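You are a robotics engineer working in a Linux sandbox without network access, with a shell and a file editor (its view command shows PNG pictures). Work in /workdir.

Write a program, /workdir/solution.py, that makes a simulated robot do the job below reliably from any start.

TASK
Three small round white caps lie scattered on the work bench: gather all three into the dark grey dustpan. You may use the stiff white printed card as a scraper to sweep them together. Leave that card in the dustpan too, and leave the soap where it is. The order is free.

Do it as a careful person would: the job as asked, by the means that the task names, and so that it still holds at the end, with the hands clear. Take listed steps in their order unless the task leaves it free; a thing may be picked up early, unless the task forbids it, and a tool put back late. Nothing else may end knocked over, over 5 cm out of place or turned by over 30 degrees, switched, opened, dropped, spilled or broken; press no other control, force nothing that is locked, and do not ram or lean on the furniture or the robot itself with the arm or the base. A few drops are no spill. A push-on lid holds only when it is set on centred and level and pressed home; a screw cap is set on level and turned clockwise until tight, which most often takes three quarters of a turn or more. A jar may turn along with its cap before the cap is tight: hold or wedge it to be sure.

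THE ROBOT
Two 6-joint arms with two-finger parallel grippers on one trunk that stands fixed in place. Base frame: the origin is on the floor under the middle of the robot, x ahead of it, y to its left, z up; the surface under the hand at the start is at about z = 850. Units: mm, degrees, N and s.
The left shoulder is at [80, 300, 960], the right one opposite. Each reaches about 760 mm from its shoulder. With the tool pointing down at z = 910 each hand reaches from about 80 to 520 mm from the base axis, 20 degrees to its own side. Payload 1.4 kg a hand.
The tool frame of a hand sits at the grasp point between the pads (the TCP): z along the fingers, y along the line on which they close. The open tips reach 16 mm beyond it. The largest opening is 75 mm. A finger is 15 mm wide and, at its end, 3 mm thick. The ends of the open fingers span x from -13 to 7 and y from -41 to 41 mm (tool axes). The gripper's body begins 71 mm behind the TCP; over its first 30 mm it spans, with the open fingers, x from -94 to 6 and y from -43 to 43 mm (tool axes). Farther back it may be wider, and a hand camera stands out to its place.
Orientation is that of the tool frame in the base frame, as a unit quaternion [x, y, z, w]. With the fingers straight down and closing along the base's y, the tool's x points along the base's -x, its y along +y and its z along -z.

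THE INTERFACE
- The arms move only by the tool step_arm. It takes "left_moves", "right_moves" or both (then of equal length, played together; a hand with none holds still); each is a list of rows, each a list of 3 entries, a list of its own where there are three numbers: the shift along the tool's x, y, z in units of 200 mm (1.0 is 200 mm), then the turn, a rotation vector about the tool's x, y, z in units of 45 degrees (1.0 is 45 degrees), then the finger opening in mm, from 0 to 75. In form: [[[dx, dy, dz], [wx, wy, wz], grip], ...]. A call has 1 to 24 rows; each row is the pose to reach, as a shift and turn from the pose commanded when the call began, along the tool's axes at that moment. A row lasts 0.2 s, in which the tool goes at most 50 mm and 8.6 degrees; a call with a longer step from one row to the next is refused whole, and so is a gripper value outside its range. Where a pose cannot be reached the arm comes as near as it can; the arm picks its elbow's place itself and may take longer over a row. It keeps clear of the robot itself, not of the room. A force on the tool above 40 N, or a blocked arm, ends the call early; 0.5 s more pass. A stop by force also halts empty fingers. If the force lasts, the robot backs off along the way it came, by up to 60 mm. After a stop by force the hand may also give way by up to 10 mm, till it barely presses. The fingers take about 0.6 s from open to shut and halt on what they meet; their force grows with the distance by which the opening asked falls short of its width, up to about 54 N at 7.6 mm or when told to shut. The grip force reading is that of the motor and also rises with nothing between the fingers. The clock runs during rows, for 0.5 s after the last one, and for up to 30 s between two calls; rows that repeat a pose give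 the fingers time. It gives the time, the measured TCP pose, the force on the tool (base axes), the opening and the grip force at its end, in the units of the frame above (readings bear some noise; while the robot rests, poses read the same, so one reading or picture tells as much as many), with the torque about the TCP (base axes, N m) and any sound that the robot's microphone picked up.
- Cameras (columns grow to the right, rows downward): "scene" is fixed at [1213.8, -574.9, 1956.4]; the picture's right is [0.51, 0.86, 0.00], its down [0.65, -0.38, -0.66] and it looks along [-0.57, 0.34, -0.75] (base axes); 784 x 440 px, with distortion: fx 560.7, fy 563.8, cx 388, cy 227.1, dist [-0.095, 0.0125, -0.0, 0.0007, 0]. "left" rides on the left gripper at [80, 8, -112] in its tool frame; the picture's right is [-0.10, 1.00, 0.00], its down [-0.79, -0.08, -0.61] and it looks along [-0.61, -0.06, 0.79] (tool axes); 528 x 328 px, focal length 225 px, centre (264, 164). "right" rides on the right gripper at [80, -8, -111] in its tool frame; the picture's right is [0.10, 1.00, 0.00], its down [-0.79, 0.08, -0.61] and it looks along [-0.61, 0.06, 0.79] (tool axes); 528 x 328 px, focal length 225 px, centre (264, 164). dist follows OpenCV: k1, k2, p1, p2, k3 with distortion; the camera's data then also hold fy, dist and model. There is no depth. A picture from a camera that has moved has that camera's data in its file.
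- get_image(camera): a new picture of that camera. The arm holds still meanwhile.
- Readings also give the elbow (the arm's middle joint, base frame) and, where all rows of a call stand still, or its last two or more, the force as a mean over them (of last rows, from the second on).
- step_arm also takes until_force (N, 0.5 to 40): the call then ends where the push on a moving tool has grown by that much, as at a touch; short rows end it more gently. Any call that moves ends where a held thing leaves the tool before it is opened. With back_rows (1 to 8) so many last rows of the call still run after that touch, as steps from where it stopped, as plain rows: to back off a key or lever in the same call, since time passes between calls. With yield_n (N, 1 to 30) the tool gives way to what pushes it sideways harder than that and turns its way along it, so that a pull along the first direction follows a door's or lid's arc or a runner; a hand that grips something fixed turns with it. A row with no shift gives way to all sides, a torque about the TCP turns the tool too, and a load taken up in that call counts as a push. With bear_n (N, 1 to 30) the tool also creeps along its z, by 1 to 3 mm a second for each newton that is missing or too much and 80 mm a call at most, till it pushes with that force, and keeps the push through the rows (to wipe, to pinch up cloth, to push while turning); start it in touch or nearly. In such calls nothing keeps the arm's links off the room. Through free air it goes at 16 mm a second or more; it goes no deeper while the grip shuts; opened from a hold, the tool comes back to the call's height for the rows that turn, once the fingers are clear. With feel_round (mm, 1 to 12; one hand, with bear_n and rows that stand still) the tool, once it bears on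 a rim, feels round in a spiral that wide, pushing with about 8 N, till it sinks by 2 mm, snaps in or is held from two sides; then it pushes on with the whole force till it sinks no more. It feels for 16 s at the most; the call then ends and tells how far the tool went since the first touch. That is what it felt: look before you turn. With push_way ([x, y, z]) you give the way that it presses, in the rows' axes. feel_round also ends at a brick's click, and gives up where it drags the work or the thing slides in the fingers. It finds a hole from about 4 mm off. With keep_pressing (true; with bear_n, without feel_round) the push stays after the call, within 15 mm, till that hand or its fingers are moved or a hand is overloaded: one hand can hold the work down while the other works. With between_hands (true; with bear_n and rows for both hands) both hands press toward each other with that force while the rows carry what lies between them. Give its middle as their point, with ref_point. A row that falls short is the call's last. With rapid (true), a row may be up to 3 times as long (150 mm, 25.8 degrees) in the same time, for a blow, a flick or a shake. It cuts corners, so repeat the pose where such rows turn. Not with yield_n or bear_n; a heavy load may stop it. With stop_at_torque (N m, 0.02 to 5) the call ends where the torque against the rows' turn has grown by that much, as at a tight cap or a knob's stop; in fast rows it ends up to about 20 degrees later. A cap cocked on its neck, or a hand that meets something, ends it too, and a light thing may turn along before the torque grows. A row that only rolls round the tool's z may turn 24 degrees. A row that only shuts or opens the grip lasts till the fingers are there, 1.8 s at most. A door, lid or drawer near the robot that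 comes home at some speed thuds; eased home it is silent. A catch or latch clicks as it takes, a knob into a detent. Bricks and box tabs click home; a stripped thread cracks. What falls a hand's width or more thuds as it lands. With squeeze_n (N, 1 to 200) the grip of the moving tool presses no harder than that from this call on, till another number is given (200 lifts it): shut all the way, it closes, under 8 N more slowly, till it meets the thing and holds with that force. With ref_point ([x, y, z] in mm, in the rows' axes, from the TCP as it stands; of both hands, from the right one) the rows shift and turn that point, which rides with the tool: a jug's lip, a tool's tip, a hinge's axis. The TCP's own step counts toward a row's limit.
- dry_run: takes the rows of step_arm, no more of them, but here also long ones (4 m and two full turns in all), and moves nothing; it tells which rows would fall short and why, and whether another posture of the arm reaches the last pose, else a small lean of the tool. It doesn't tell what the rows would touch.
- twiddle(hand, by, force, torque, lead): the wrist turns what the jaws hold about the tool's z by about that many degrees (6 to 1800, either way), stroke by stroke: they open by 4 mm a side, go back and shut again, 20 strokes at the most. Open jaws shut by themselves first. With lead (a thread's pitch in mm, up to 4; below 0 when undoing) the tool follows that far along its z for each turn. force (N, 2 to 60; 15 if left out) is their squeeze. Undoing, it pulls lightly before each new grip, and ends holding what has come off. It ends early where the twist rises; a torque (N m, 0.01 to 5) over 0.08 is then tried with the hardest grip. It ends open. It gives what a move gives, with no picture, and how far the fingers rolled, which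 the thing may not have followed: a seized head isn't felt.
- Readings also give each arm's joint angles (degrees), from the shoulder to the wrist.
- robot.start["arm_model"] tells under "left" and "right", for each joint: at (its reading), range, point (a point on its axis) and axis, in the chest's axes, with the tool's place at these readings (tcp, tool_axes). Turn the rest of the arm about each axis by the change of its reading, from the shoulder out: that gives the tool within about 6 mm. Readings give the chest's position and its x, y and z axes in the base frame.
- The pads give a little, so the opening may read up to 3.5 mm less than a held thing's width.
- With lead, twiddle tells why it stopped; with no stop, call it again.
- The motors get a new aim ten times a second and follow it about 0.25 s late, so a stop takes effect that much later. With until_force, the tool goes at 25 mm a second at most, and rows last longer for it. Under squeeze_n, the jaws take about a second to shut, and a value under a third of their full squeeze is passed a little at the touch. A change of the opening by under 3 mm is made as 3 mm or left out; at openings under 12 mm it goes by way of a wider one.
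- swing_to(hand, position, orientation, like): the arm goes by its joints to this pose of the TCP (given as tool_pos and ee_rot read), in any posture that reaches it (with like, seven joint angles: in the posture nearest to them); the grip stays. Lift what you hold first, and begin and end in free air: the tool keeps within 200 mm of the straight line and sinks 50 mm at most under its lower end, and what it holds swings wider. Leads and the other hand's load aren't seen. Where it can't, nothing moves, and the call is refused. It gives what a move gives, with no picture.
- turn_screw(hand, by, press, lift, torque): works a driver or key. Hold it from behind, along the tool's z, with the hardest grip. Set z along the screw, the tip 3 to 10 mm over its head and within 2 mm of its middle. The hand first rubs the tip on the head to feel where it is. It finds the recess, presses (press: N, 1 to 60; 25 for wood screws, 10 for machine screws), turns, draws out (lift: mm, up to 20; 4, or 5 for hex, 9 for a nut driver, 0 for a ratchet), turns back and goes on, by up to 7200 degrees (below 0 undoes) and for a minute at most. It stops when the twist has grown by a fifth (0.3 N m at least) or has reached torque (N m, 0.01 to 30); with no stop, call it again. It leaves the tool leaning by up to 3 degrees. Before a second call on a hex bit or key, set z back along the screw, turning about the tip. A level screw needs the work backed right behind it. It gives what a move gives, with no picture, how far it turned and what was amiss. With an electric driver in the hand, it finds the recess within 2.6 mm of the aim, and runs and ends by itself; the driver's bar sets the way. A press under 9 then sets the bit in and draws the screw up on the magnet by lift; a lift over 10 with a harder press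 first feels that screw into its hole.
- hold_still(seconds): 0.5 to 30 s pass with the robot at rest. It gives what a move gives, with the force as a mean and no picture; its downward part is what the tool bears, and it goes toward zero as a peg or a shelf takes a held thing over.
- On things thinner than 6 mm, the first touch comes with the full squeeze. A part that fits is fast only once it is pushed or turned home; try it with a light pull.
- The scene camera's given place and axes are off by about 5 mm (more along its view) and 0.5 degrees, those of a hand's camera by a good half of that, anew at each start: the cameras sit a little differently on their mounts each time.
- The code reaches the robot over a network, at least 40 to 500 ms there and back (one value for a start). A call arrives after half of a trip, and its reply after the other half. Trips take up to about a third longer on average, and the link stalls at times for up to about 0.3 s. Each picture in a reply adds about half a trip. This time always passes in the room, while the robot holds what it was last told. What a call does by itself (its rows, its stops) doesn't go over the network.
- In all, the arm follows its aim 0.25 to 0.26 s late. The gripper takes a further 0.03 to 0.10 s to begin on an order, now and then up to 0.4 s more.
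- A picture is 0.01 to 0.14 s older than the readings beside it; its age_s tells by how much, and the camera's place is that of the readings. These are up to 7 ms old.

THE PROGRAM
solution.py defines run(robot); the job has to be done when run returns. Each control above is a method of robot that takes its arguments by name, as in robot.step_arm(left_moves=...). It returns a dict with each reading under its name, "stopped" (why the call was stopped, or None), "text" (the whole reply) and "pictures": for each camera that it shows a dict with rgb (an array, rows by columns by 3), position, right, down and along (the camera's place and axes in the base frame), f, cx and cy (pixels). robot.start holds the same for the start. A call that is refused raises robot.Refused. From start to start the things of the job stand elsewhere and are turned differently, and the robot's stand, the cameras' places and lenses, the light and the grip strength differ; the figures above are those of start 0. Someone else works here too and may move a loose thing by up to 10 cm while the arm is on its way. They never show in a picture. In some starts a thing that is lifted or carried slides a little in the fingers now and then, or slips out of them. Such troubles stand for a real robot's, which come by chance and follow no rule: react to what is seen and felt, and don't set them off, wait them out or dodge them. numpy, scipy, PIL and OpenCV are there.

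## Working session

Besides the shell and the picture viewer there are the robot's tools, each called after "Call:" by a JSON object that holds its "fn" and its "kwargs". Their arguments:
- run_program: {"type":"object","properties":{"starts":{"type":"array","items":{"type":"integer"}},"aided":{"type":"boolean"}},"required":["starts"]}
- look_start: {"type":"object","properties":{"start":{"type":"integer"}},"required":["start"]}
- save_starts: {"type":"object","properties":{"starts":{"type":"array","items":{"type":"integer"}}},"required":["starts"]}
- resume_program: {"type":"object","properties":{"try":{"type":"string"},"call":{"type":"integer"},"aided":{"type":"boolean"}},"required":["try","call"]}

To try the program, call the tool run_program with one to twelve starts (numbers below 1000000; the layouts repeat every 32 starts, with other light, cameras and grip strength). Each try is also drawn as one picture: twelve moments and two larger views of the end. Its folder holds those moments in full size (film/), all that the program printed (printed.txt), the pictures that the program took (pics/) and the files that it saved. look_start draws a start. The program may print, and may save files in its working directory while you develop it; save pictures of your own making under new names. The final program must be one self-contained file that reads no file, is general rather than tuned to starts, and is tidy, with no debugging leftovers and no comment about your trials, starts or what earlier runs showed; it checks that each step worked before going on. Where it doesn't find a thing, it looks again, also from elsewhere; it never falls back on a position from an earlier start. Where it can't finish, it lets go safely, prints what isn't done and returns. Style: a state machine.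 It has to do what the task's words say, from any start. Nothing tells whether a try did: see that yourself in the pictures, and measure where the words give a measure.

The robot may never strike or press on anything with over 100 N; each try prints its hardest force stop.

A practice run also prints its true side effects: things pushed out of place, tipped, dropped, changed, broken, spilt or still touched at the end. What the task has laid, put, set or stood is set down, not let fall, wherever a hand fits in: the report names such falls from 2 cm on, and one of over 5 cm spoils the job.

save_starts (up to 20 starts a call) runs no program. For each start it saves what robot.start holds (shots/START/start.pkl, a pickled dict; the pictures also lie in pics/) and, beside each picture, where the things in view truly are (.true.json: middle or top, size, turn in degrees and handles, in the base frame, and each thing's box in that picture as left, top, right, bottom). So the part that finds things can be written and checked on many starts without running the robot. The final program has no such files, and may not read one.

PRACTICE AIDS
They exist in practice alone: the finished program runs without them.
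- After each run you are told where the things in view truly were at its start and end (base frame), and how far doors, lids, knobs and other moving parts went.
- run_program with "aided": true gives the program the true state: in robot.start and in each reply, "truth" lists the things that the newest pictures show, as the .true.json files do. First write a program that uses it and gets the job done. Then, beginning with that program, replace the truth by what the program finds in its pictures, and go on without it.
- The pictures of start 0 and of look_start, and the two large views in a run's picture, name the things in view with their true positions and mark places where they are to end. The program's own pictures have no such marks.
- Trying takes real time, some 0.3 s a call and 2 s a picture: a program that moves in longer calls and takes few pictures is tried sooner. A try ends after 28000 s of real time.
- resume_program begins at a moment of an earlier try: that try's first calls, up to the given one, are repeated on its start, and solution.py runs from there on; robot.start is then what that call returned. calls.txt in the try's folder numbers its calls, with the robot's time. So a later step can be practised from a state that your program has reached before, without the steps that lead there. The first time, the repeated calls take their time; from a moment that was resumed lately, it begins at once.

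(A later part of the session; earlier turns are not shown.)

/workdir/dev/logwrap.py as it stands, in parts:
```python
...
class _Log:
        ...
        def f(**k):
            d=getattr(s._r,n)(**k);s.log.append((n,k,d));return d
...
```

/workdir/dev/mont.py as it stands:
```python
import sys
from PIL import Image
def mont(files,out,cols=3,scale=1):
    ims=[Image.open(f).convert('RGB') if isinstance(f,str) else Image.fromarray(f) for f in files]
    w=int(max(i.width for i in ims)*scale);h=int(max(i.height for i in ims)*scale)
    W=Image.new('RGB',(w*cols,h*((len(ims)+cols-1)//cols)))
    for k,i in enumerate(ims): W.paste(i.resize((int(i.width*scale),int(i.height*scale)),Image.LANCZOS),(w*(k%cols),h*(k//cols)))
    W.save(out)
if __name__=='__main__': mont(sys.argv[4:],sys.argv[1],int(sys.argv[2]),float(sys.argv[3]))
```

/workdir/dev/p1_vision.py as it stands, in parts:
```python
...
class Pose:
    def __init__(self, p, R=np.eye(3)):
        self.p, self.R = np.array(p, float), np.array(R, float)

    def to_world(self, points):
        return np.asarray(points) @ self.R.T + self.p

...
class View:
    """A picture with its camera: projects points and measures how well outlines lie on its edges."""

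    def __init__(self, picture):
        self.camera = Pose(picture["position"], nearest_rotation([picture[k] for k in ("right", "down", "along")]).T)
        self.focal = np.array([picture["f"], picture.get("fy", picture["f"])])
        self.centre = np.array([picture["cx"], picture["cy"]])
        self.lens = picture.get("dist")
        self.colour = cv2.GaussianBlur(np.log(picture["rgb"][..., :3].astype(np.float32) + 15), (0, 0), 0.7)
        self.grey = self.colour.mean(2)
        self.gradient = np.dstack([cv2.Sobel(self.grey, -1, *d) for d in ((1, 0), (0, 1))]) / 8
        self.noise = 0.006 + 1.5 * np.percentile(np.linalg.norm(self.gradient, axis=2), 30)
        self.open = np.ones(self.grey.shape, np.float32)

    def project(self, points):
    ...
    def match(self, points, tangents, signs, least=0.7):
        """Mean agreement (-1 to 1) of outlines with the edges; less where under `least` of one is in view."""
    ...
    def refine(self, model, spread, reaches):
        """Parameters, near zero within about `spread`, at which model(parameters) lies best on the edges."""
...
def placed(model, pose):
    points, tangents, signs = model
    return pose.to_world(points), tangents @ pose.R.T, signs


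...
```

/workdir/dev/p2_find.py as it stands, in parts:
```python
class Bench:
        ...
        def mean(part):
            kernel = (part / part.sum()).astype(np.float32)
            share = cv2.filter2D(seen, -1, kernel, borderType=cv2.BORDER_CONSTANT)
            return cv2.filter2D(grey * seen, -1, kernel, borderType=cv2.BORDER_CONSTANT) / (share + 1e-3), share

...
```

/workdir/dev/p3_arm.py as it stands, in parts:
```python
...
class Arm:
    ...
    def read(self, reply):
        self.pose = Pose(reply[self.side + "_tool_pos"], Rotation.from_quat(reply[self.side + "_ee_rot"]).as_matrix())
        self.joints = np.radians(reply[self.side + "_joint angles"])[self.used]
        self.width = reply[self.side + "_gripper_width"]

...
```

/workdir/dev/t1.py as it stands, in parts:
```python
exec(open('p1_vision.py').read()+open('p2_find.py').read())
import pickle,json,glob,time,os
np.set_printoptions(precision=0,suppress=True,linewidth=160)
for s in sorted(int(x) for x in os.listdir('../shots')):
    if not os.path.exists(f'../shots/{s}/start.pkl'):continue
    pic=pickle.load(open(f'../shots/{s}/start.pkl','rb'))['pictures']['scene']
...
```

View /workdir/m0.png

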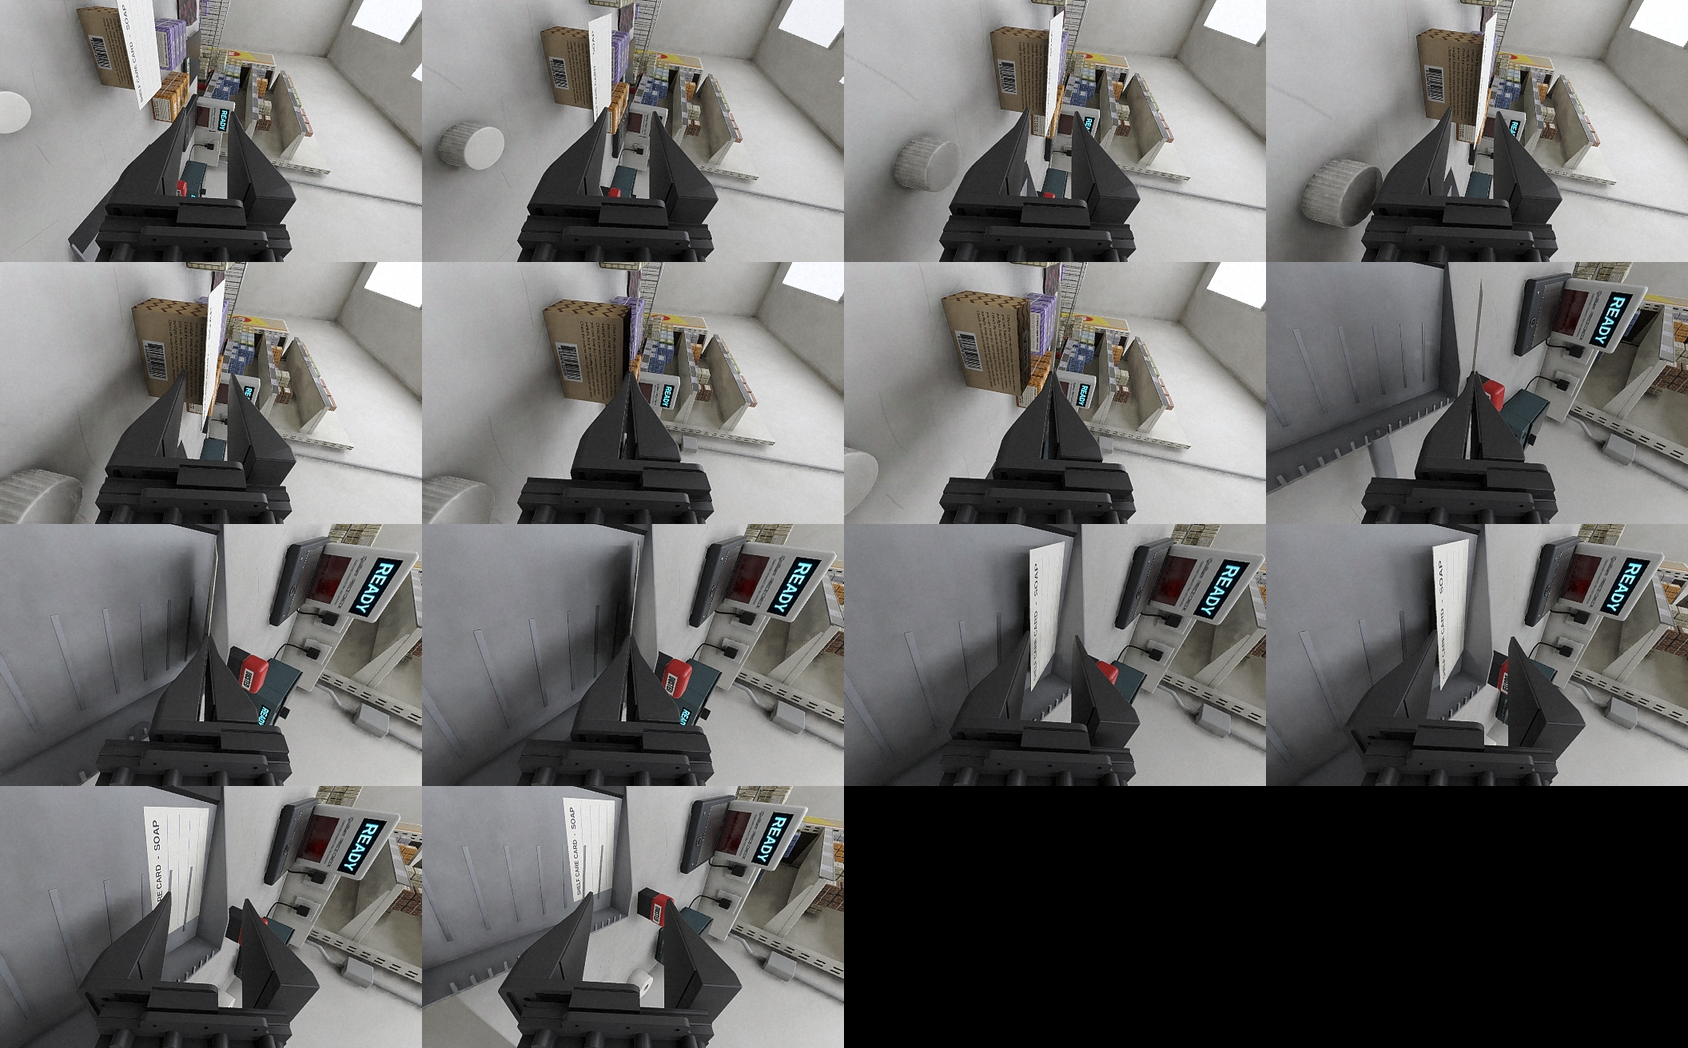

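View /workdir/runs/006_start0/film.png

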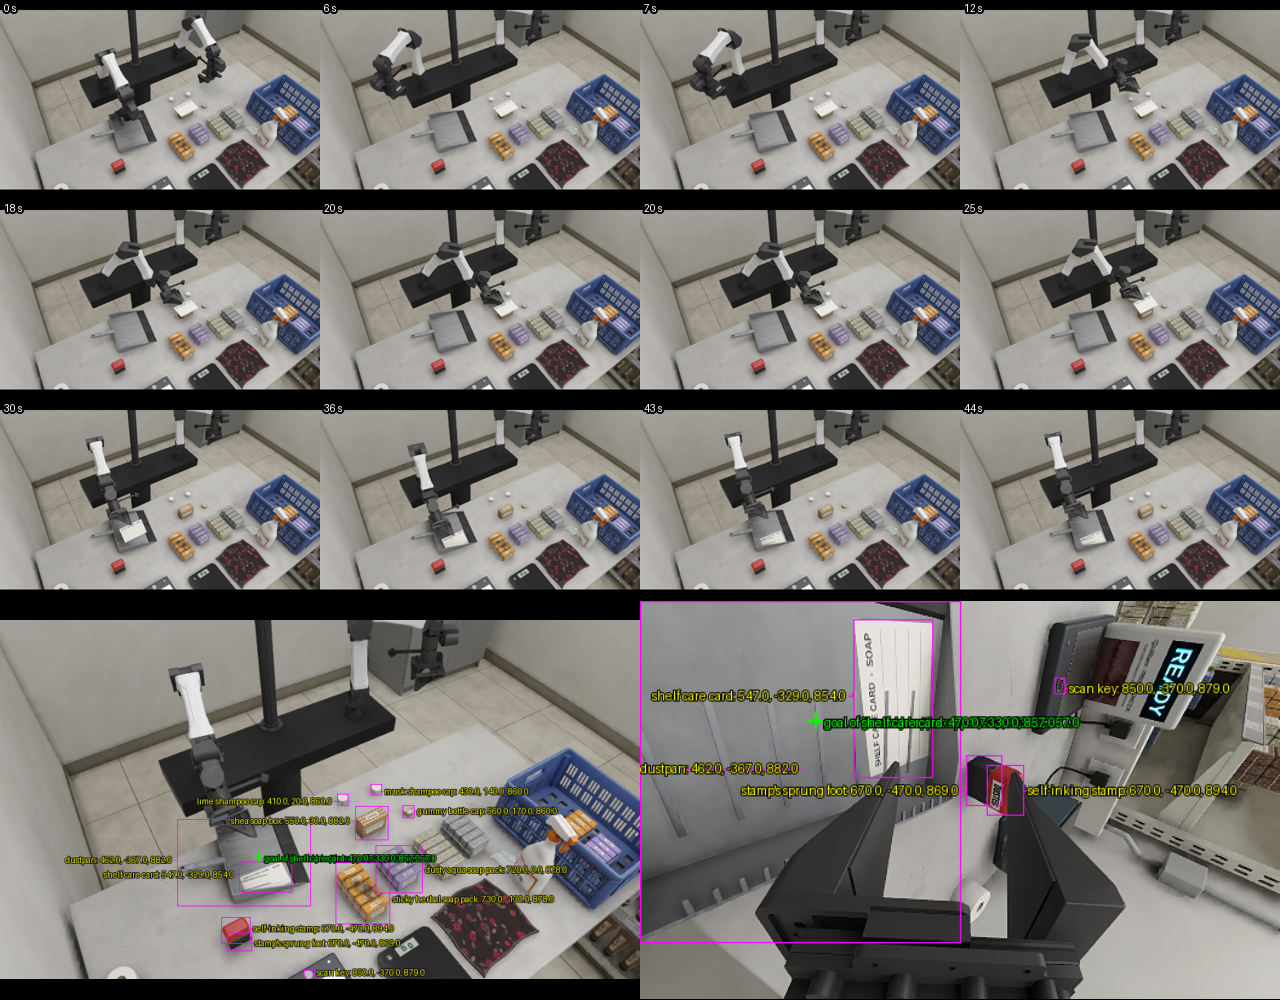

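```bash
cd /workdir/dev; python3 - <<'E'
s=open('p1_vision.py').read()
s=s.replace('''    def __init__(self, picture):
        self.camera''','''    def __init__(self, picture, blur=0.7):
        self.picture = picture
        self.camera''').replace('''+ 15), (0, 0), 0.7)''','''+ 15), (0, 0), blur)''')
open('p1_vision.py','w').write(s)
E
cat > common.py <<'E'
import pickle,json,glob,time,os,sys
from mont import mont
import numpy as np,cv2
np.set_printoptions(precision=1,suppress=True,linewidth=170)
def pics(run,cam=None):
    L=pickle.load(open(run+'/log.pkl','rb'));last=None
    for i,(n,k,d) in enumerate(L):
        if 'time_s' in d:last=d
        for c,p in d.get('pictures',{}).items():
            if cam is None or c in cam: yield i,c,p,last,{o['name']:o for o in d.get('truth',[])}
def draw(im,v,P,col=(255,0,0),k=1):
    for u in v.project(P).reshape(-1,2): cv2.circle(im,(int((u[0]+.5)*k*16-8),int((u[1]+.5)*k*16-8)),12,col,-1,cv2.LINE_AA,4)
    return im
E
python3 mont.py ../m0.png 3 1 $(ls ../runs/006_start5/pics/*right.png | tail -n +2 | head -9)
```

```text
(no output)
```

View /workdir/m0.png

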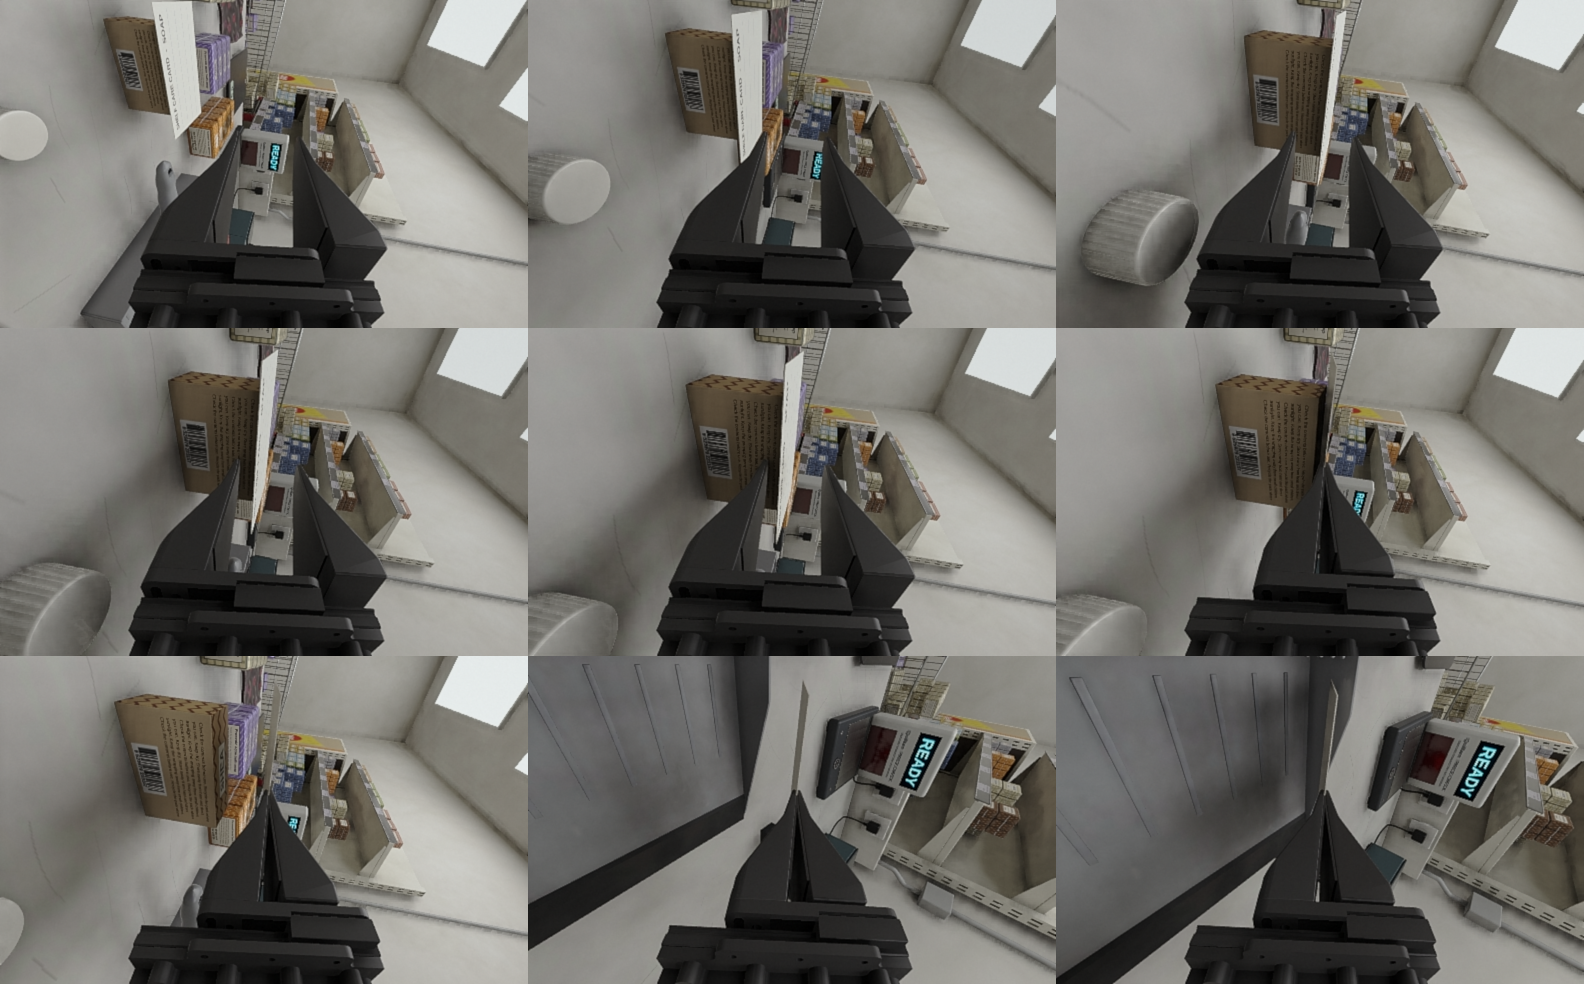

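```bash
cd /workdir/dev; cat > fingerfit.py <<'E'
exec(open('p1_vision.py').read()+open('p2_find.py').read()+open('p3_arm.py').read())
from common import *
D=[]
for s in sorted(int(x) for x in os.listdir('../shots')):
    if not os.path.exists(f'../shots/{s}/start.pkl'):continue
    d=pickle.load(open(f'../shots/{s}/start.pkl','rb'))
    for side in('left','right'):
        v=View(d['pictures'][side]);tool=Pose(d[side+'_tool_pos'],Rotation.from_quat(d[side+'_ee_rot']).as_matrix());D.append((v,tool,side,s))
def chain(V): # outer base->tip, inner tip->base
    return [(6,V[0],-52),(6,V[1],-13),(6,V[2],V[3]),(V[4],0,V[3]-.5),(V[5],0,0),(V[6],0,-35)]
def edges(V):
    out=[]
    for s in(1,-1):
        P=[(x,s*(37.5+y),z) for x,y,z in chain(V)]
        out+=[(a,b,s) for a,b in zip(P,P[1:])]
    return out
def outl(V):
    P=[];T=[];S=[]
    for (a,b,s),n in zip(edges(V),[12,12,3,6,10]*2):
        a,b=np.array(a),np.array(b);P.append(a+np.outer((np.arange(n)+.5)/n,b-a));T.append(np.tile((b-a)/np.linalg.norm(b-a),(n,1)));S+=[SG*s]*n
    return np.vstack(P),np.vstack(T),np.array(S)
V=np.array([24,7,1.5,15,-3,-12,-38.])
for SG in(1,-1):
    v,tool,_,_=D[0];x=v.refine(lambda x:placed(outl(V),Pose(tool.to_world(x),tool.R)),np.ones(3)*4,(10,5,2));print(SG,v.match(*placed(outl(V),Pose(tool.to_world(x),tool.R))),x)
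SG=int(sys.argv[1])
for it in range(6):
    X=[]
    for v,tool,side,s in D[::1 if it>3 else 3]:
        m=lambda x:placed(outl(V+x[3:]),Pose(tool.to_world(x[:3]),tool.R))
        x=v.refine(m,np.r_[4,4,4,np.ones(7)*.5],(10,5,2,1.5));X.append(np.r_[x,v.match(*m(x))])
    X=np.array(X);X=X[X[:,-1]>np.median(X[:,-1])-.1];mu=X.mean(0);V+=np.median(X,0)[3:10]*1.3;print(it,V,mu[:3],X.std(0)[:3],f'{mu[-1]:.2f}',len(X))
ims=[]
for v,tool,side,s in D[:4]:
    m=lambda x:placed(outl(V),Pose(tool.to_world(x[:3]),tool.R));x=v.refine(m,np.r_[4,4,4.],(10,5,2,1.5))
    ims.append(draw(cv2.resize(v.picture['rgb'],None,fx=2,fy=2),v,m(x)[0],k=2)[220:520,160:900])
mont(ims,'../m0.png',2)
E
python3 fingerfit.py 1
```

```text
1 0.22323516060998752 [-0.3  1.6 -6.3]
-1 0.9146683163795184 [-0.5  1.6  0.1]
0 [ 24.1   2.4   0.2  15.   -3.  -12.  -38. ] [-1.3  0.6 -2.2] [2.9 1.3 7.4] 0.19 21
1 [ 24.2   0.3  -0.   15.   -3.  -12.  -38. ] [ 0.4  0.1 -4. ] [3.1 1.5 5.8] 0.18 28
2 [ 24.2  -0.9  -0.6  14.9  -3.  -12.  -38. ] [-0.1  0.  -1.3] [3.7 1.3 7.4] 0.16 30
3 [ 24.2  -8.9  -0.7  14.9  -3.  -12.  -38. ] [ 1.4 -0.1 -1. ] [4.  1.4 6.8] 0.16 30
4 [ 24.3  -8.8  -1.5  15.   -3.  -12.  -38. ] [ 2.   0.1 -4.7] [2.9 2.  3.9] 0.18 96
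5 [ 24.3  -8.8  -1.7  15.   -3.  -12.  -37.9] [ 2.3  0.2 -4.9] [2.5 2.  3.8] 0.19 88
```

```bash
cd /workdir/dev; python3 fingerfit.py -1
```

```text
1 0.22323516060998752 [-0.3  1.6 -6.3]
-1 0.9146683163795184 [-0.5  1.6  0.1]
0 [ 22.9   7.    1.9  15.1  -2.9 -17.7 -38.2] [-0.   0.4  2. ] [2.8 1.8 2.8] 0.92 34
1 [ 23.    6.8   1.7  15.2  -2.9 -17.6 -38.3] [0.3 0.4 1.5] [2.8 1.8 2.9] 0.92 34
2 [ 23.    6.8   1.7  15.3  -2.9 -17.5 -38.4] [0.3 0.4 1.4] [2.8 1.8 2.8] 0.92 34
3 [ 23.    6.9   1.6  15.4  -2.9 -17.5 -38.6] [0.3 0.4 1.4] [2.8 1.8 2.8] 0.91 34
4 [ 23.    6.9   1.6  15.4  -2.9 -17.5 -38.7] [0.4 0.2 1.1] [2.4 1.9 2.9] 0.91 97
5 [ 23.1   6.9   1.6  15.5  -2.9 -17.4 -38.8] [0.4 0.2 1.1] [2.4 1.9 2.9] 0.91 97
```

View /workdir/m0.png

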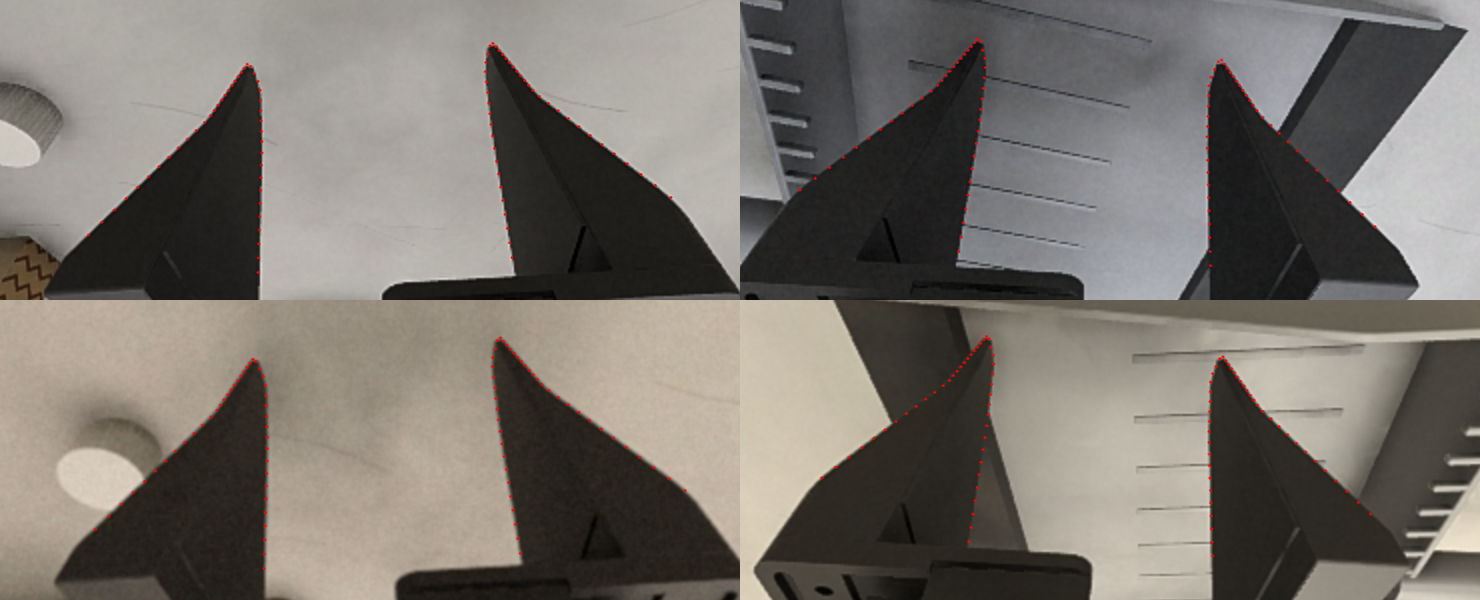

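```bash
cd /workdir/dev; cat > p0_head.py <<'E'
"""Puts three caps and the card into the dustpan.

The scene camera finds the things and the hand cameras guide each grasp. The right hand pinches the card by its faces
where it overhangs the soap and lays it in the pan. Caps go in one by one; those beyond the right arm's reach are first
brought nearer by the left hand. Units: mm and degrees, in the base frame.
"""
import itertools

import cv2
import numpy as np
from scipy.optimize import least_squares
from scipy.spatial import cKDTree
from scipy.spatial.transform import Rotation

BENCH = 850.0
CAPS = 3
CAP_R, CAP_H = 16.5, 20.0
CARD_HALF = np.array([63.5, 38.0])
SOAP_HALF, SOAP_H = np.array([45.0, 18.5]), 64.0
# The dustpan's frame: origin on the bench under the middle of its floor, x toward the lip.
PAN_HANDLE, PAN_BACK, PAN_SLOPE, PAN_LIP, PAN_FRONT = -211.5, -87.0, -37.0, 86.0, 131.5
PAN_SIDE, PAN_WALL, PAN_FLOOR = 122.0, 62.0, 4.0
WORK_MIDDLE, WORK_HALF = np.array([490.0, -60.0, BENCH]), np.array([270.0, 560.0])
UP = np.array([0.0, 0.0, 1.0])


class Interrupted(Exception):
    """A step did not go as planned."""


# ---------------------------------------------------------------- geometry

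def turn(vector):
    return Rotation.from_rotvec(vector).as_matrix()


def yawed(degrees):
    return turn(np.radians(degrees) * UP)


def rotation_vector(matrix):
    return Rotation.from_matrix(matrix).as_rotvec()


def nearest_rotation(matrix):
    u, _, vt = np.linalg.svd(np.asarray(matrix, float))
    return u @ vt


def wrapped(degrees):
    return (degrees + 180) % 360 - 180


def apart(a, b):
    """Level distance."""
    return np.linalg.norm((np.asarray(a) - b)[..., :2], axis=-1)


def grid(centre, half, step):
    """Level grid of points round centre."""
    x, y = (np.arange(-int(h / step), int(h / step) + 1) * step for h in np.broadcast_to(half, 2))
    return np.stack([*np.meshgrid(x, y, indexing="ij"), np.zeros((len(x), len(y)))], -1) + centre


def ring(radius, count, z=0.0):
    angle = np.arange(count) * 2 * np.pi / count
    return np.stack([radius * np.cos(angle), radius * np.sin(angle), np.full(count, z)], -1)


class Pose:
    def __init__(self, p, R=np.eye(3)):
        self.p, self.R = np.array(p, float), np.array(R, float)

    def to_world(self, points):
        return np.asarray(points) @ self.R.T + self.p

    def to_local(self, points):
        return (np.asarray(points) - self.p) @ self.R

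    def __matmul__(self, other):
        return Pose(self.to_world(other.p), self.R @ other.R)

    def inverse(self):
        return Pose(-self.p @ self.R, self.R.T)

    def shifted(self, by):
        return Pose(self.p + by, self.R)

    def backed(self, distance):
        """The pose drawn back along its own z."""
        return self.shifted(-distance * self.R[:, 2])

    @property
    def yaw(self):
        return np.degrees(np.arctan2(self.R[1, 0], self.R[0, 0]))


def tool_axes(heading, tilt, roll=0.0):
    """Axes of a tool that leans by `tilt` from straight down toward `heading` and is rolled about its fingers."""
    return Rotation.from_euler("ZYZ", [heading, 180 - tilt, roll], degrees=True).as_matrix()


def trace(poses, step, degrees=6.0):
    """Poses along the straight lines through `poses`, without the first."""
    out = []
    for a, b in zip(poses, poses[1:]):
        spin = rotation_vector(a.R.T @ b.R)
        n = max(1, int(np.ceil(max(np.linalg.norm(b.p - a.p) / step, np.degrees(np.linalg.norm(spin)) / degrees))))
        out += [Pose(a.p + (b.p - a.p) * i / n, a.R @ turn(spin * i / n)) for i in range(1, n + 1)]
    return out


# ---------------------------------------------------------------- shapes: each solid is given by its 2 x 2 x 2 corners

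def frustum(low, high):
    """Solid between two rectangles (x range, y range, z)."""
    return np.array([[[(x, y, z) for y in ys] for x in xs] for xs, ys, z in (low, high)], float)


def box(xs, ys, zs):
    return frustum((xs, ys, zs[0]), (xs, ys, zs[1]))


def surface(solids, step=9.0):
    """Points on the faces of the solids."""
    out = []
    for solid in solids:
        for axis in range(3):
            a, b = np.moveaxis(solid, axis, 0)
            share = np.linspace(0, 1, int(np.linalg.norm(b - a, axis=-1).max() / step + 0.7) + 1)
            solid = np.moveaxis(a + share[:, None, None, None] * (b - a), 0, axis)
        outer = np.ones(solid.shape[:3], bool)
        outer[1:-1, 1:-1, 1:-1] = False
        out.append(solid[outer])
    return np.vstack(out)


def finger_solids(opening):
    cuts = [((-3, 6), 2, 16), ((-17, 6), 5, 0), ((-25, 6), 7, -13), ((-52, 6), 24, -53), ((-62, 6), 24, -71)]
    solids = []
    for side in (1, -1):
        levels = [(xs, (side * opening / 2, side * (opening / 2 + thick)), z) for xs, thick, z in cuts]
        solids += [frustum(a, b) for a, b in zip(levels, levels[1:])]
    return solids


PALM = [box((-60, 7), (-42, 42), (-71, -60)), box((-94, 6), (-43, 43), (-101, -71))]
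WRIST = [box((-80, -8), (-36, 36), (-240, -101)), box((-8, 62), (-10, 10), (-135, -110)),
         box((62, 98), (-22, 22), (-132, -96))]
CAP_SOLID = box((-CAP_R, CAP_R), (-CAP_R, CAP_R), (0, CAP_H))
CARD_SOLID = box((-CARD_HALF[0], CARD_HALF[0]), (-CARD_HALF[1], CARD_HALF[1]), (0, 0))
SOAP_SOLID = box((-SOAP_HALF[0], SOAP_HALF[0]), (-SOAP_HALF[1], SOAP_HALF[1]), (-SOAP_H, 0))
PAN_SOLIDS = [box((PAN_BACK, PAN_BACK), (-PAN_SIDE, PAN_SIDE), (0, PAN_WALL)),
              box((PAN_BACK, PAN_BACK + 13), (-PAN_SIDE, PAN_SIDE), (PAN_WALL, PAN_WALL)),
              box((PAN_HANDLE, PAN_BACK), (-13, 13), (36, 64))] + [
    frustum(((PAN_BACK, PAN_FRONT), (y, y), 0), ((PAN_BACK, PAN_SLOPE), (y, y), PAN_WALL)) for y in (PAN_SIDE, -PAN_SIDE)]
CARD_CORNERS = CARD_SOLID[0].reshape(4, 3)[[0, 1, 3, 2]]


# ---------------------------------------------------------------- outlines: edges (start, end, sign)
# Sign 1: brighter on the left as seen, -1: on the right, 0: either.

def outline(edges, step):
    """Points, tangents and signs along the edges."""
    points, tangents, signs = [], [], []
    for a, b, sign in edges:
        a, b = np.array(a, float), np.array(b, float)
        length = np.linalg.norm(b - a)
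        n = max(2, round(length / step))
        points.append(a + np.outer((np.arange(n) + 0.5) / n, b - a))
        tangents.append(np.tile((b - a) / length, (n, 1)))
        signs.append(np.full(n, sign))
    return np.vstack(points), np.vstack(tangents), np.concatenate(signs)


def placed(model, pose):
    points, tangents, signs = model
    return pose.to_world(points), tangents @ pose.R.T, signs


def chain(corners, sign):
    return [(a, b, sign) for a, b in zip(corners, corners[1:])]


def rectangle(x0, x1, y0, y1, z, sign):
    return chain([(x0, y0, z), (x1, y0, z), (x1, y1, z), (x0, y1, z), (x0, y0, z)], sign)


def finger_edges(opening):
    profile = [(6, 23, -51), (6, 7, -12), (6, 1.6, 16.3), (-2.6, 0, 15.8), (-17, 0, 1), (-38.4, 0, -34)]
    return [edge for side in (1, -1)
            for edge in chain([(x, side * (opening / 2 + y), z) for x, y, z in profile], -side)]


CARD_EDGES = rectangle(-CARD_HALF[0], CARD_HALF[0], -CARD_HALF[1], CARD_HALF[1], 0, 1)
PAN_EDGES = rectangle(PAN_LIP, PAN_FRONT, 1 - PAN_SIDE, PAN_SIDE - 1, 1.5, -1) + chain(
    [(PAN_FRONT - 12, PAN_SIDE, 6), (PAN_SLOPE, PAN_SIDE, PAN_WALL), (PAN_BACK, PAN_SIDE, PAN_WALL),
     (PAN_BACK, -PAN_SIDE, PAN_WALL), (PAN_SLOPE, -PAN_SIDE, PAN_WALL), (PAN_FRONT - 12, -PAN_SIDE, 6)], 0)


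def cap_outline(feet, eye, count, up=UP):
    """Outlines of caps that stand on `feet`, seen from `eye`: top rim, near half of the foot and both sides."""
    feet = np.asarray(feet)[..., None, :]
    toward = eye - feet
    toward = toward - (toward @ up)[..., None] * up
    distance = np.linalg.norm(toward, axis=-1, keepdims=True)
    toward = toward / distance
    side = np.cross(up, toward)
    rim = (np.arange(count) + 0.5) * 2 * np.pi / count
    foot = np.linspace(-1.1, 1.1, count // 3)
    wall = np.linspace(0.25, 0.7, count // 8) * CAP_H
    limb = np.arccos(min(0.9, CAP_R / distance.mean()))
    angle = np.r_[rim, foot, np.full(len(wall), limb), np.full(len(wall), -limb)][:, None]
    height = np.r_[np.full(count, CAP_H - 0.4), 0 * foot, wall, wall][:, None]
    points = feet + CAP_R * (np.cos(angle) * toward + np.sin(angle) * side) + height * up
    tangents = np.cos(angle) * side - np.sin(angle) * toward
    tangents[..., count + len(foot):, :] = up
    return points, tangents, np.r_[np.cos(rim) > 0.2, np.zeros(len(angle) - count)]
E
cat > p1_vision.py <<'E'


# ---------------------------------------------------------------- seeing

class View:
    """A picture with its camera: projects points and measures how well outlines lie on its edges."""

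    def __init__(self, picture, shift=np.zeros(3), blur=0.7):
        self.picture, self.shift = picture, shift
        axes = nearest_rotation([picture[k] for k in ("right", "down", "along")]).T
        self.camera = Pose(picture["position"] + shift, axes)
        self.focal = np.array([picture["f"], picture.get("fy", picture["f"])])
        self.centre = np.array([picture["cx"], picture["cy"]]) - 0.5
        self.lens = picture.get("dist")
        self.colour = cv2.GaussianBlur(np.log(picture["rgb"][..., :3].astype(np.float32) + 15), (0, 0), blur)
        self.grey = self.colour.mean(2)
        self.gradient = np.dstack([cv2.Sobel(self.grey, -1, *d) for d in ((1, 0), (0, 1))]) / 8
        steep = np.linalg.norm(self.gradient, axis=2)
        self.noise = 0.006 + 1.5 * np.percentile(steep, 30)
        self.plain = (cv2.blur(steep, (3, 3)) < 2 * self.noise).astype(np.float32)
        self.open = np.zeros(self.grey.shape, np.float32)
        self.open[2:-2, 2:-2] = 1

    def blurred(self, blur):
        view = View(self.picture, self.shift, blur)
        view.open = self.open
        return view

    def project(self, points):
        local = self.camera.to_local(points)
        xy = np.clip(local[..., :2] / np.maximum(local[..., 2:], 1e-3), -1.5, 1.5)
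        if self.lens is not None:
            k1, k2, p1, p2, k3 = self.lens
            x, y = xy[..., 0], xy[..., 1]
            r = x * x + y * y
            gain = 1 + r * (k1 + r * (k2 + r * k3))
            xy = np.stack([x * gain + 2 * p1 * x * y + p2 * (r + 2 * x * x),
                           y * gain + p1 * (r + 2 * y * y) + 2 * p2 * x * y], -1)
        return xy * self.focal + self.centre

    @staticmethod
    def sample(image, pixels):
        flat = pixels.reshape(-1, 2).astype(np.float32)
        rows = np.resize(flat, (len(flat) // 256 + 1, 256, 2))
        values = cv2.remap(image, rows, None, cv2.INTER_LINEAR, borderMode=cv2.BORDER_CONSTANT)
        return values.reshape(-1, *image.shape[2:])[:len(flat)].reshape(pixels.shape[:-1] + image.shape[2:])

    def at(self, image, points):
        return self.sample(image, self.project(points))

    def wipe(self, image, solids, margin):
        """Sets an image to zero where the solids show, and `margin` pixels round them."""
        for solid in solids:
            hull = cv2.convexHull(np.round(self.project(solid.reshape(-1, 3))).astype(np.int32))
            cv2.fillConvexPoly(image, hull, 0)
            cv2.polylines(image, [hull], True, 0, 2 * margin + 1)

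    def normals(self, points, tangents):
        pixels = self.project(points)
        along = self.project(points + tangents) - pixels
        along /= np.linalg.norm(along, axis=-1, keepdims=True) + 1e-9
        return pixels, np.stack([along[..., 1], -along[..., 0]], -1)

    def match(self, points, tangents, signs, least=0.7):
        """Mean agreement (-1 to 1) of outlines with the edges; less where under `least` of one is in view."""
        pixels, normal = self.normals(points, tangents)
        gradient, seen = self.sample(self.gradient, pixels), self.sample(self.open, pixels)
        across, power = (gradient * normal).sum(-1), (gradient * gradient).sum(-1)
        agree = np.where(signs == 0, across ** 2, np.maximum(across * signs, 0) ** 2)
        agree = (agree - (power - across ** 2)) / (power + self.noise ** 2)
        return (agree * seen).sum(-1) / np.maximum(seen.sum(-1), least * len(signs))

    def refine(self, model, spread, reaches):
        """Parameters, within about `spread` of zero, at which model(parameters) lies best on the edges."""
        spread = np.array(spread, float)
        x = np.zeros(len(spread))
        for reach in reaches:
            points, tangents, signs = model(x)
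            pixels, normal = self.normals(points, tangents)
            steps = np.arange(-reach, reach + 0.1, 0.25)
            line = pixels[:, None] + steps[:, None] * normal[:, None]
            seen = self.sample(self.open, line)
            across = (self.sample(self.gradient, line) * normal[:, None]).sum(-1) * seen
            strength = np.where(signs[:, None] == 0, np.abs(across), across * signs[:, None])
            strength = cv2.GaussianBlur(strength.astype(np.float32), (5, 1), 0)
            best = (strength * np.exp(-0.25 * (steps / reach) ** 2)).argmax(1)
            rows = np.arange(len(best))
            peak = np.maximum(strength[rows, best], 0)
            weight = peak / np.hypot(peak, 2 * self.noise) * (best > 0) * (best < len(steps) - 1)
            weight *= seen[:, len(steps) // 2] > 0.9
            edge, scale = line[rows, best], 0.4 * reach

            def misfit(y):
                error = ((self.project(model(y)[0]) - edge) * normal).sum(1) / scale
                return np.r_[weight * error / (1 + error ** 2) ** 0.35, y / spread]

            x = least_squares(misfit, x, x_scale=spread, max_nfev=10).x
        return x

    def fit(self, edges, pose, spread, reaches, spacing=6.0, least=0.7):
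        """Score and pose of an outline, refined within `spread` (mm along and degrees about the base axes)."""
        model = outline(edges, spacing)

        def moved(x):
            return Pose(pose.p + x[:3], turn(np.radians(x[3:])) @ pose.R)

        best = moved(self.refine(lambda x: placed(model, moved(x)), spread, reaches))
        return self.match(*placed(model, best), least), best


def peaks(score, spacing, count):
    """Indices of the highest separate peaks."""
    score = score.copy()
    for _ in range(count):
        index = np.unravel_index(score.argmax(), score.shape)
        if score[index] == -np.inf:
            return
        yield index
        score[tuple(slice(max(0, i - spacing), i + spacing + 1) for i in index)] = -np.inf


def best_of(fits):
    return max(fits, key=lambda fit: fit[0], default=(-1.0, None))
E
cat > p2_find.py <<'E'


def bench_look(view):
    """Brightness of the bench top in a view, and the pixels that show it bare."""
    places = grid([540, 0, BENCH], (140, 450), 10).reshape(-1, 3)
    smooth = cv2.GaussianBlur(view.colour, (0, 0), 1.0)
    brightness = smooth.mean(2)
    tint = smooth - brightness[..., None]
    usable = places[view.at(view.plain * view.open, places) > 0.9]
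    if len(usable) < 20:
        return np.median(brightness), 0 * view.open
    levels = view.at(brightness, usable)
    level = np.percentile(levels, 65, method="nearest")
    own_tint = np.median(view.at(tint, usable[np.abs(levels - level) < 0.15]), 0)
    alike = (np.linalg.norm(tint - own_tint, axis=2) < 0.045) & (brightness > level - 0.4) & (brightness < level + 0.16)
    return level, alike * view.plain * view.open


def cap_likeness(view, foot, count, up=UP):
    """How like a cap a place looks: by its outline, by plain ground round it and by a top that is not dark."""
    round_it = foot + np.vstack([ring(34, 24, 8), ring(42, 24, 8)])
    round_it = round_it[view.at(view.open, round_it) > 0.9]
    if len(round_it) < 8:
        return -1.0
    top = view.at(view.grey, foot + ring(9, 8, CAP_H)).mean()
    dark = np.median(view.at(view.grey, round_it)) - top
    plain = view.at(view.plain, round_it).mean()
    return view.match(*cap_outline(foot, view.camera.p, count, up)) - 0.6 * max(0, 0.6 - plain) - max(0, dark - 0.15)


def find_caps(view, centre, half, count=8):
    """Scores and feet of what may be caps on the level of `centre`, best first."""
    feet = grid(centre, half, 2.5)
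    score = np.array([view.match(*cap_outline(row, view.camera.p, 20)) for row in feet])
    found = [(cap_likeness(view, feet[index], 20), feet[index]) for index in peaks(score, 9, 3 * count)]
    return sorted(found, key=lambda f: -f[0])[:count]


def fit_cap(view, foot):
    """Score and foot of a cap near `foot` in a close view, where its size tells its distance."""
    def axis(x):
        return turn(np.radians([x[3], x[4], 0])) @ UP

    x = view.refine(lambda x: cap_outline(foot + x[:3], view.camera.p, 64, axis(x)), (8, 8, 8, 2, 2), (4, 2.5, 1.5, 1.5))
    return cap_likeness(view, foot + x[:3], 64, axis(x)), foot + x[:3]


def find_cap_close(view, foot, half, depth):
    """Score and foot of the best cap within `half` sideways and `depth` in height of `foot`."""
    soft = view.blurred(1.3)
    guesses = [found for z in np.linspace(-depth, depth, 2 * int(depth / 7) + 1)
               for found in find_caps(soft, foot + z * UP, half, 1)]
    return best_of(fit_cap(view, guess) for _, guess in sorted(guesses, key=lambda f: -f[0])[:3])


def find_patches(view, centre, half, size, contrast, limit, count):
    """Level poses of rectangles of half-size `size` that differ by `contrast` from all their rims and pass `limit`."""
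    step, rim = 4.0, 14.0
    places = grid(centre, half, step)
    grey, seen = view.at(view.grey, places), view.at(view.open, places)
    local = grid([0, 0, 0], np.hypot(*size) + rim + 8, step)

    def mean(part):
        kernel = (part / part.sum()).astype(np.float32)
        share = cv2.filter2D(seen, -1, kernel, borderType=cv2.BORDER_CONSTANT)
        return cv2.filter2D(grey * seen, -1, kernel, borderType=cv2.BORDER_CONSTANT) / (share + 1e-3), share

    yaws, scores = np.arange(0, 180, 5), []
    for yaw in yaws:
        x, y, _ = np.moveaxis(local @ yawed(yaw), -1, 0)
        inner, share = mean((np.abs(x) < size[0] - 2) & (np.abs(y) < size[1] - 2))
        steps = []
        for a, b, la, lb in ((x, y, *size), (-x, y, *size), (y, x, *size[::-1]), (-y, x, *size[::-1])):
            outer, part = mean((a > la + 2) & (a < la + rim) & (np.abs(b) < lb))
            steps.append(np.where(part > 0.3, np.tanh((inner - outer) / contrast), 0.3))
        score = np.mean(steps, 0) + 0.5 * np.min(steps, 0) + np.minimum((inner - limit) / contrast, 0)
        scores.append(np.where(share > 0.35, score, -np.inf))
    scores = np.array(scores)
    return [Pose(places[i, j], yawed(yaws[scores[:, i, j].argmax()])) for i, j in peaks(scores.max(0), 6, count)]


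LEVEL = (30, 30, 0.3, 0.05, 0.05, 10)


def find_card(view, centre, half):
    """Score and pose of the card on the level of `centre`: a patch brighter than the bench."""
    patches = find_patches(view, centre, half, CARD_HALF, 0.12, bench_look(view)[0] + 0.08, 4)
    return best_of(view.fit(CARD_EDGES, pose, LEVEL, (4, 2, 1.5)) for pose in patches)


def pan_likeness(view, pose):
    """How like the dustpan a pose looks: by its outline, and by a grey floor behind the lip and bench before it."""
    def brightness(x):
        points = pose.to_world(grid([x, 0, 0], (12, 100), 6).reshape(-1, 3))
        points = points[view.at(view.open, points) > 0.9]
        return np.median(view.at(view.grey, points)) if len(points) > 20 else np.nan

    step = np.nan_to_num(brightness(PAN_FRONT + 25) - brightness(PAN_LIP - 25))
    return view.match(*placed(outline(PAN_EDGES, 10), pose), 0.6) + np.clip(step, -0.15, 0.15)


def find_pan(view, centre, half):
    """Score and pose of the dustpan, found by its dark lip."""
    size = np.array([(PAN_FRONT - PAN_LIP) / 2, PAN_SIDE])
    fits = []
    for lip in find_patches(view, centre, half, size, -0.5, bench_look(view)[0] - 0.7, 5):
        for R in (lip.R, lip.R @ yawed(180)):
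            guess = Pose(lip.p - R[:, 0] * (PAN_FRONT + PAN_LIP) / 2, R)
            pose = view.fit(PAN_EDGES, guess, LEVEL, (4, 2, 1.5), 10)[1]
            fits.append((pan_likeness(view, pose), pose))
    return best_of(fits)


def soap_edges(eye):
    """Edges of the soap box under the card, in the card's frame, that show from `eye`."""
    x, y = SOAP_HALF
    feet = np.array([(-x, -y, -SOAP_H), (x, -y, -SOAP_H), (x, y, -SOAP_H), (-x, y, -SOAP_H)])
    shown = [np.cross(feet[(i + 1) % 4] - feet[i], eye - feet[i])[2] < 0 for i in range(4)]
    edges = []
    for i, foot in enumerate(feet):
        if shown[i]:
            edges.append((foot, feet[(i + 1) % 4], -1))
        if shown[i] != shown[i - 1]:
            reach = np.min((CARD_HALF - SOAP_HALF) / np.maximum(np.abs(eye - foot)[:2], 1e-6))
            top = SOAP_H - 4 - 1.5 * reach * max(eye[2], 0)
            if top > 12:
                edges.append((foot, foot + top * UP, 1 if shown[i] else -1))
    return edges


def find_card_close(view, card, half):
    """Score and pose of the card on the soap box within `half` of `card`, in a hand's view."""
    card_model = outline(CARD_EDGES, 4)
    soap_model = outline(soap_edges(card.to_local(view.camera.p)), 4)

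    def model(pose, slip=np.zeros(3)):
        parts = placed(card_model, pose), placed(soap_model, pose @ Pose([slip[0], slip[1], 0], yawed(slip[2])))
        return [np.concatenate(both) for both in zip(*parts)]

    steps = np.arange(-half, half + 0.1, 4.0)
    shifts = np.stack(np.meshgrid(steps, steps, steps[np.abs(steps) <= 20], indexing="ij"), -1)
    points, tangents, signs = (part[::3] for part in model(card))
    soft = view.blurred(2.5)
    score = np.array([soft.match(points + plane[..., None, :], tangents, signs) for plane in shifts])
    fits = []
    for index in peaks(score, 2, 4):
        def moved(x):
            return Pose(card.p + shifts[index] + x[:3], turn(np.radians(x[3:6])) @ card.R)

        x = view.refine(lambda x: model(moved(x), x[6:]), (8, 8, 8, 2, 2, 3, 1, 1, 1), (8, 5, 3, 1.5, 1.5))
        fits.append((view.match(*model(moved(x), x[6:])), moved(x)))
    return best_of(fits)
E
cat > t1.py <<'E'
exec(open('p0_head.py').read()+open('p1_vision.py').read()+open('p2_find.py').read())
from common import *
for run in('006_start0','006_start5'):
  for n,(i,c,p,d,T) in enumerate(pics('../runs/'+run,['right'])):
    if not 1<=n<=5:continue
    v=View(p);tool=Pose(d['right_tool_pos'],Rotation.from_quat(d['right_ee_rot']).as_matrix())
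    v.wipe(v.open,[tool.to_world(s) for s in finger_solids(d['right_gripper_width'])+PALM],5)
    t=time.time();sc,c=find_card_close(v,Pose(np.array(T['shelf care card']['centre'])+[15,-10,0],yawed(90)),36)
    print(run,n,f'{sc:.2f}',c.p,np.degrees(rotation_vector(c.R@yawed(-90))),f'{time.time()-t:.1f}')
bad=0
for s in sorted(int(x) for x in os.listdir('../shots')):
    if not os.path.exists(f'../shots/{s}/start.pkl'):continue
    pic=pickle.load(open(f'../shots/{s}/start.pkl','rb'))['pictures']['scene']
    O={o['name']:o for o in json.load(open(f'../shots/{s}/pics/000_scene.true.json'))['things']}
    v=View(pic);out=[]
    sc,c=find_card(v,WORK_MIDDLE+64*UP,WORK_HALF);e1=apart(c.p,O['shelf care card']['centre']);s1=sc
    sc,c=find_pan(v,WORK_MIDDLE,WORK_HALF);o=O['dustpan'];e2=apart(c.p,o['centre']+40*yawed(o['yaw'])[:,0])
    print(f'{s}: {s1:.2f} {e1:.0f} {sc:.2f} {e2:.0f}',end=' | ')
E
python3 t1.py
```

```text
006_start0 1 0.90 [542.1  37.5 919.9] [-0.7 -1.   2.2] 0.1
006_start0 2 0.93 [543.5  39.1 919.4] [-0.5 -1.2  2.3] 0.2
006_start0 3 0.91 [540.4  37.6 920.4] [-0.8 -0.9  2.6] 0.2
006_start0 4 0.92 [540.8  36.7 921. ] [-0.9 -1.2  2.3] 0.2
006_start0 5 0.90 [540.8  35.6 921.1] [-0.9 -1.3  2.6] 0.2
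006_start5 1 0.91 [500.   30.2 913.9] [-1.   0.  -0.5] 0.2
006_start5 2 0.93 [503.1  31.1 913.2] [-0.4 -0.1 -0. ] 0.2
006_start5 3 0.88 [500.4  32.8 914.4] [-0.9 -0.   0. ] 0.2
006_start5 4 0.91 [500.3  33.2 914.2] [-0.8  0.1 -0.3] 0.2
006_start5 5 0.90 [500.   33.4 914.5] [-0.7  0.2 -0. ] 0.2
0: 0.94 16 0.75 18 | 1: 0.97 6 0.46 104 | 2: 0.96 5 0.76 11 | 3: 0.90 3 0.75 8 | 4: 0.97 7 0.60 4 | 5: 0.98 3 0.35 37 | 6: 0.92 13 0.77 14 | 7: 0.95 12 0.86 15 | 8: 0.98 10 0.93 15 | 9: 0.98 10 0.37 204 | 10: 0.91 8 0.43 224 | 11: 0.96 2 0.73 3 | 12: 0.96 6 0.71 12 | 13: 0.98 8 0.60 15 | 14: 0.96 11 0.78 8 | 15: 0.13 323 0.85 7 | 16: 0.98 5 0.74 7 | 17: 0.96 11 0.81 17 | 18: 0.98 8 0.81 7 | 20: 0.95 20 0.66 21 | 21: 0.91 6 0.36 2 | 22: 0.90 19 0.28 247 | 23: 0.98 18 0.86 22 | 24: 0.97 8 0.26 5 | 25: 0.95 5 0.85 4 | 26: 0.97 15 0.80 17 | 27: 0.97 6 0.78 13 | 28: 0.96 8 0.83 9 | 29: 0.92 9 0.57 30 | 30: 0.94 9 0.79 15 | 31: 0.98 1 0.64 1 | 32: 0.94 8 0.70 8 | 33: 0.97 4 0.37 81 | 34: 0.98 2 0.55 5 | 35: 0.61 17 0.70 10 | 36: 0.94 12 0.60 13 | 37: 0.97 9 0.46 209 | 38: 0.97 4 0.87 3 | 40: 0.95 8 0.89 7 | 41: 0.98 11 0.38 240 | 42: 0.97 12 0.52 15 | 43: 0.96 9 0.80 12 | 44: 0.97 13 0.71 13 | 45: 0.93 11 0.58 4 | 46: 0.98 2 0.62 1 | 47: 0.94 7 0.25 683 | 48: 0.97 3 0.68 5 | 49: 0.97 12 0.73 14 | 50: 0.97 7 0.71 9 | 52: 0.98 6 0.83 8 | 
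```

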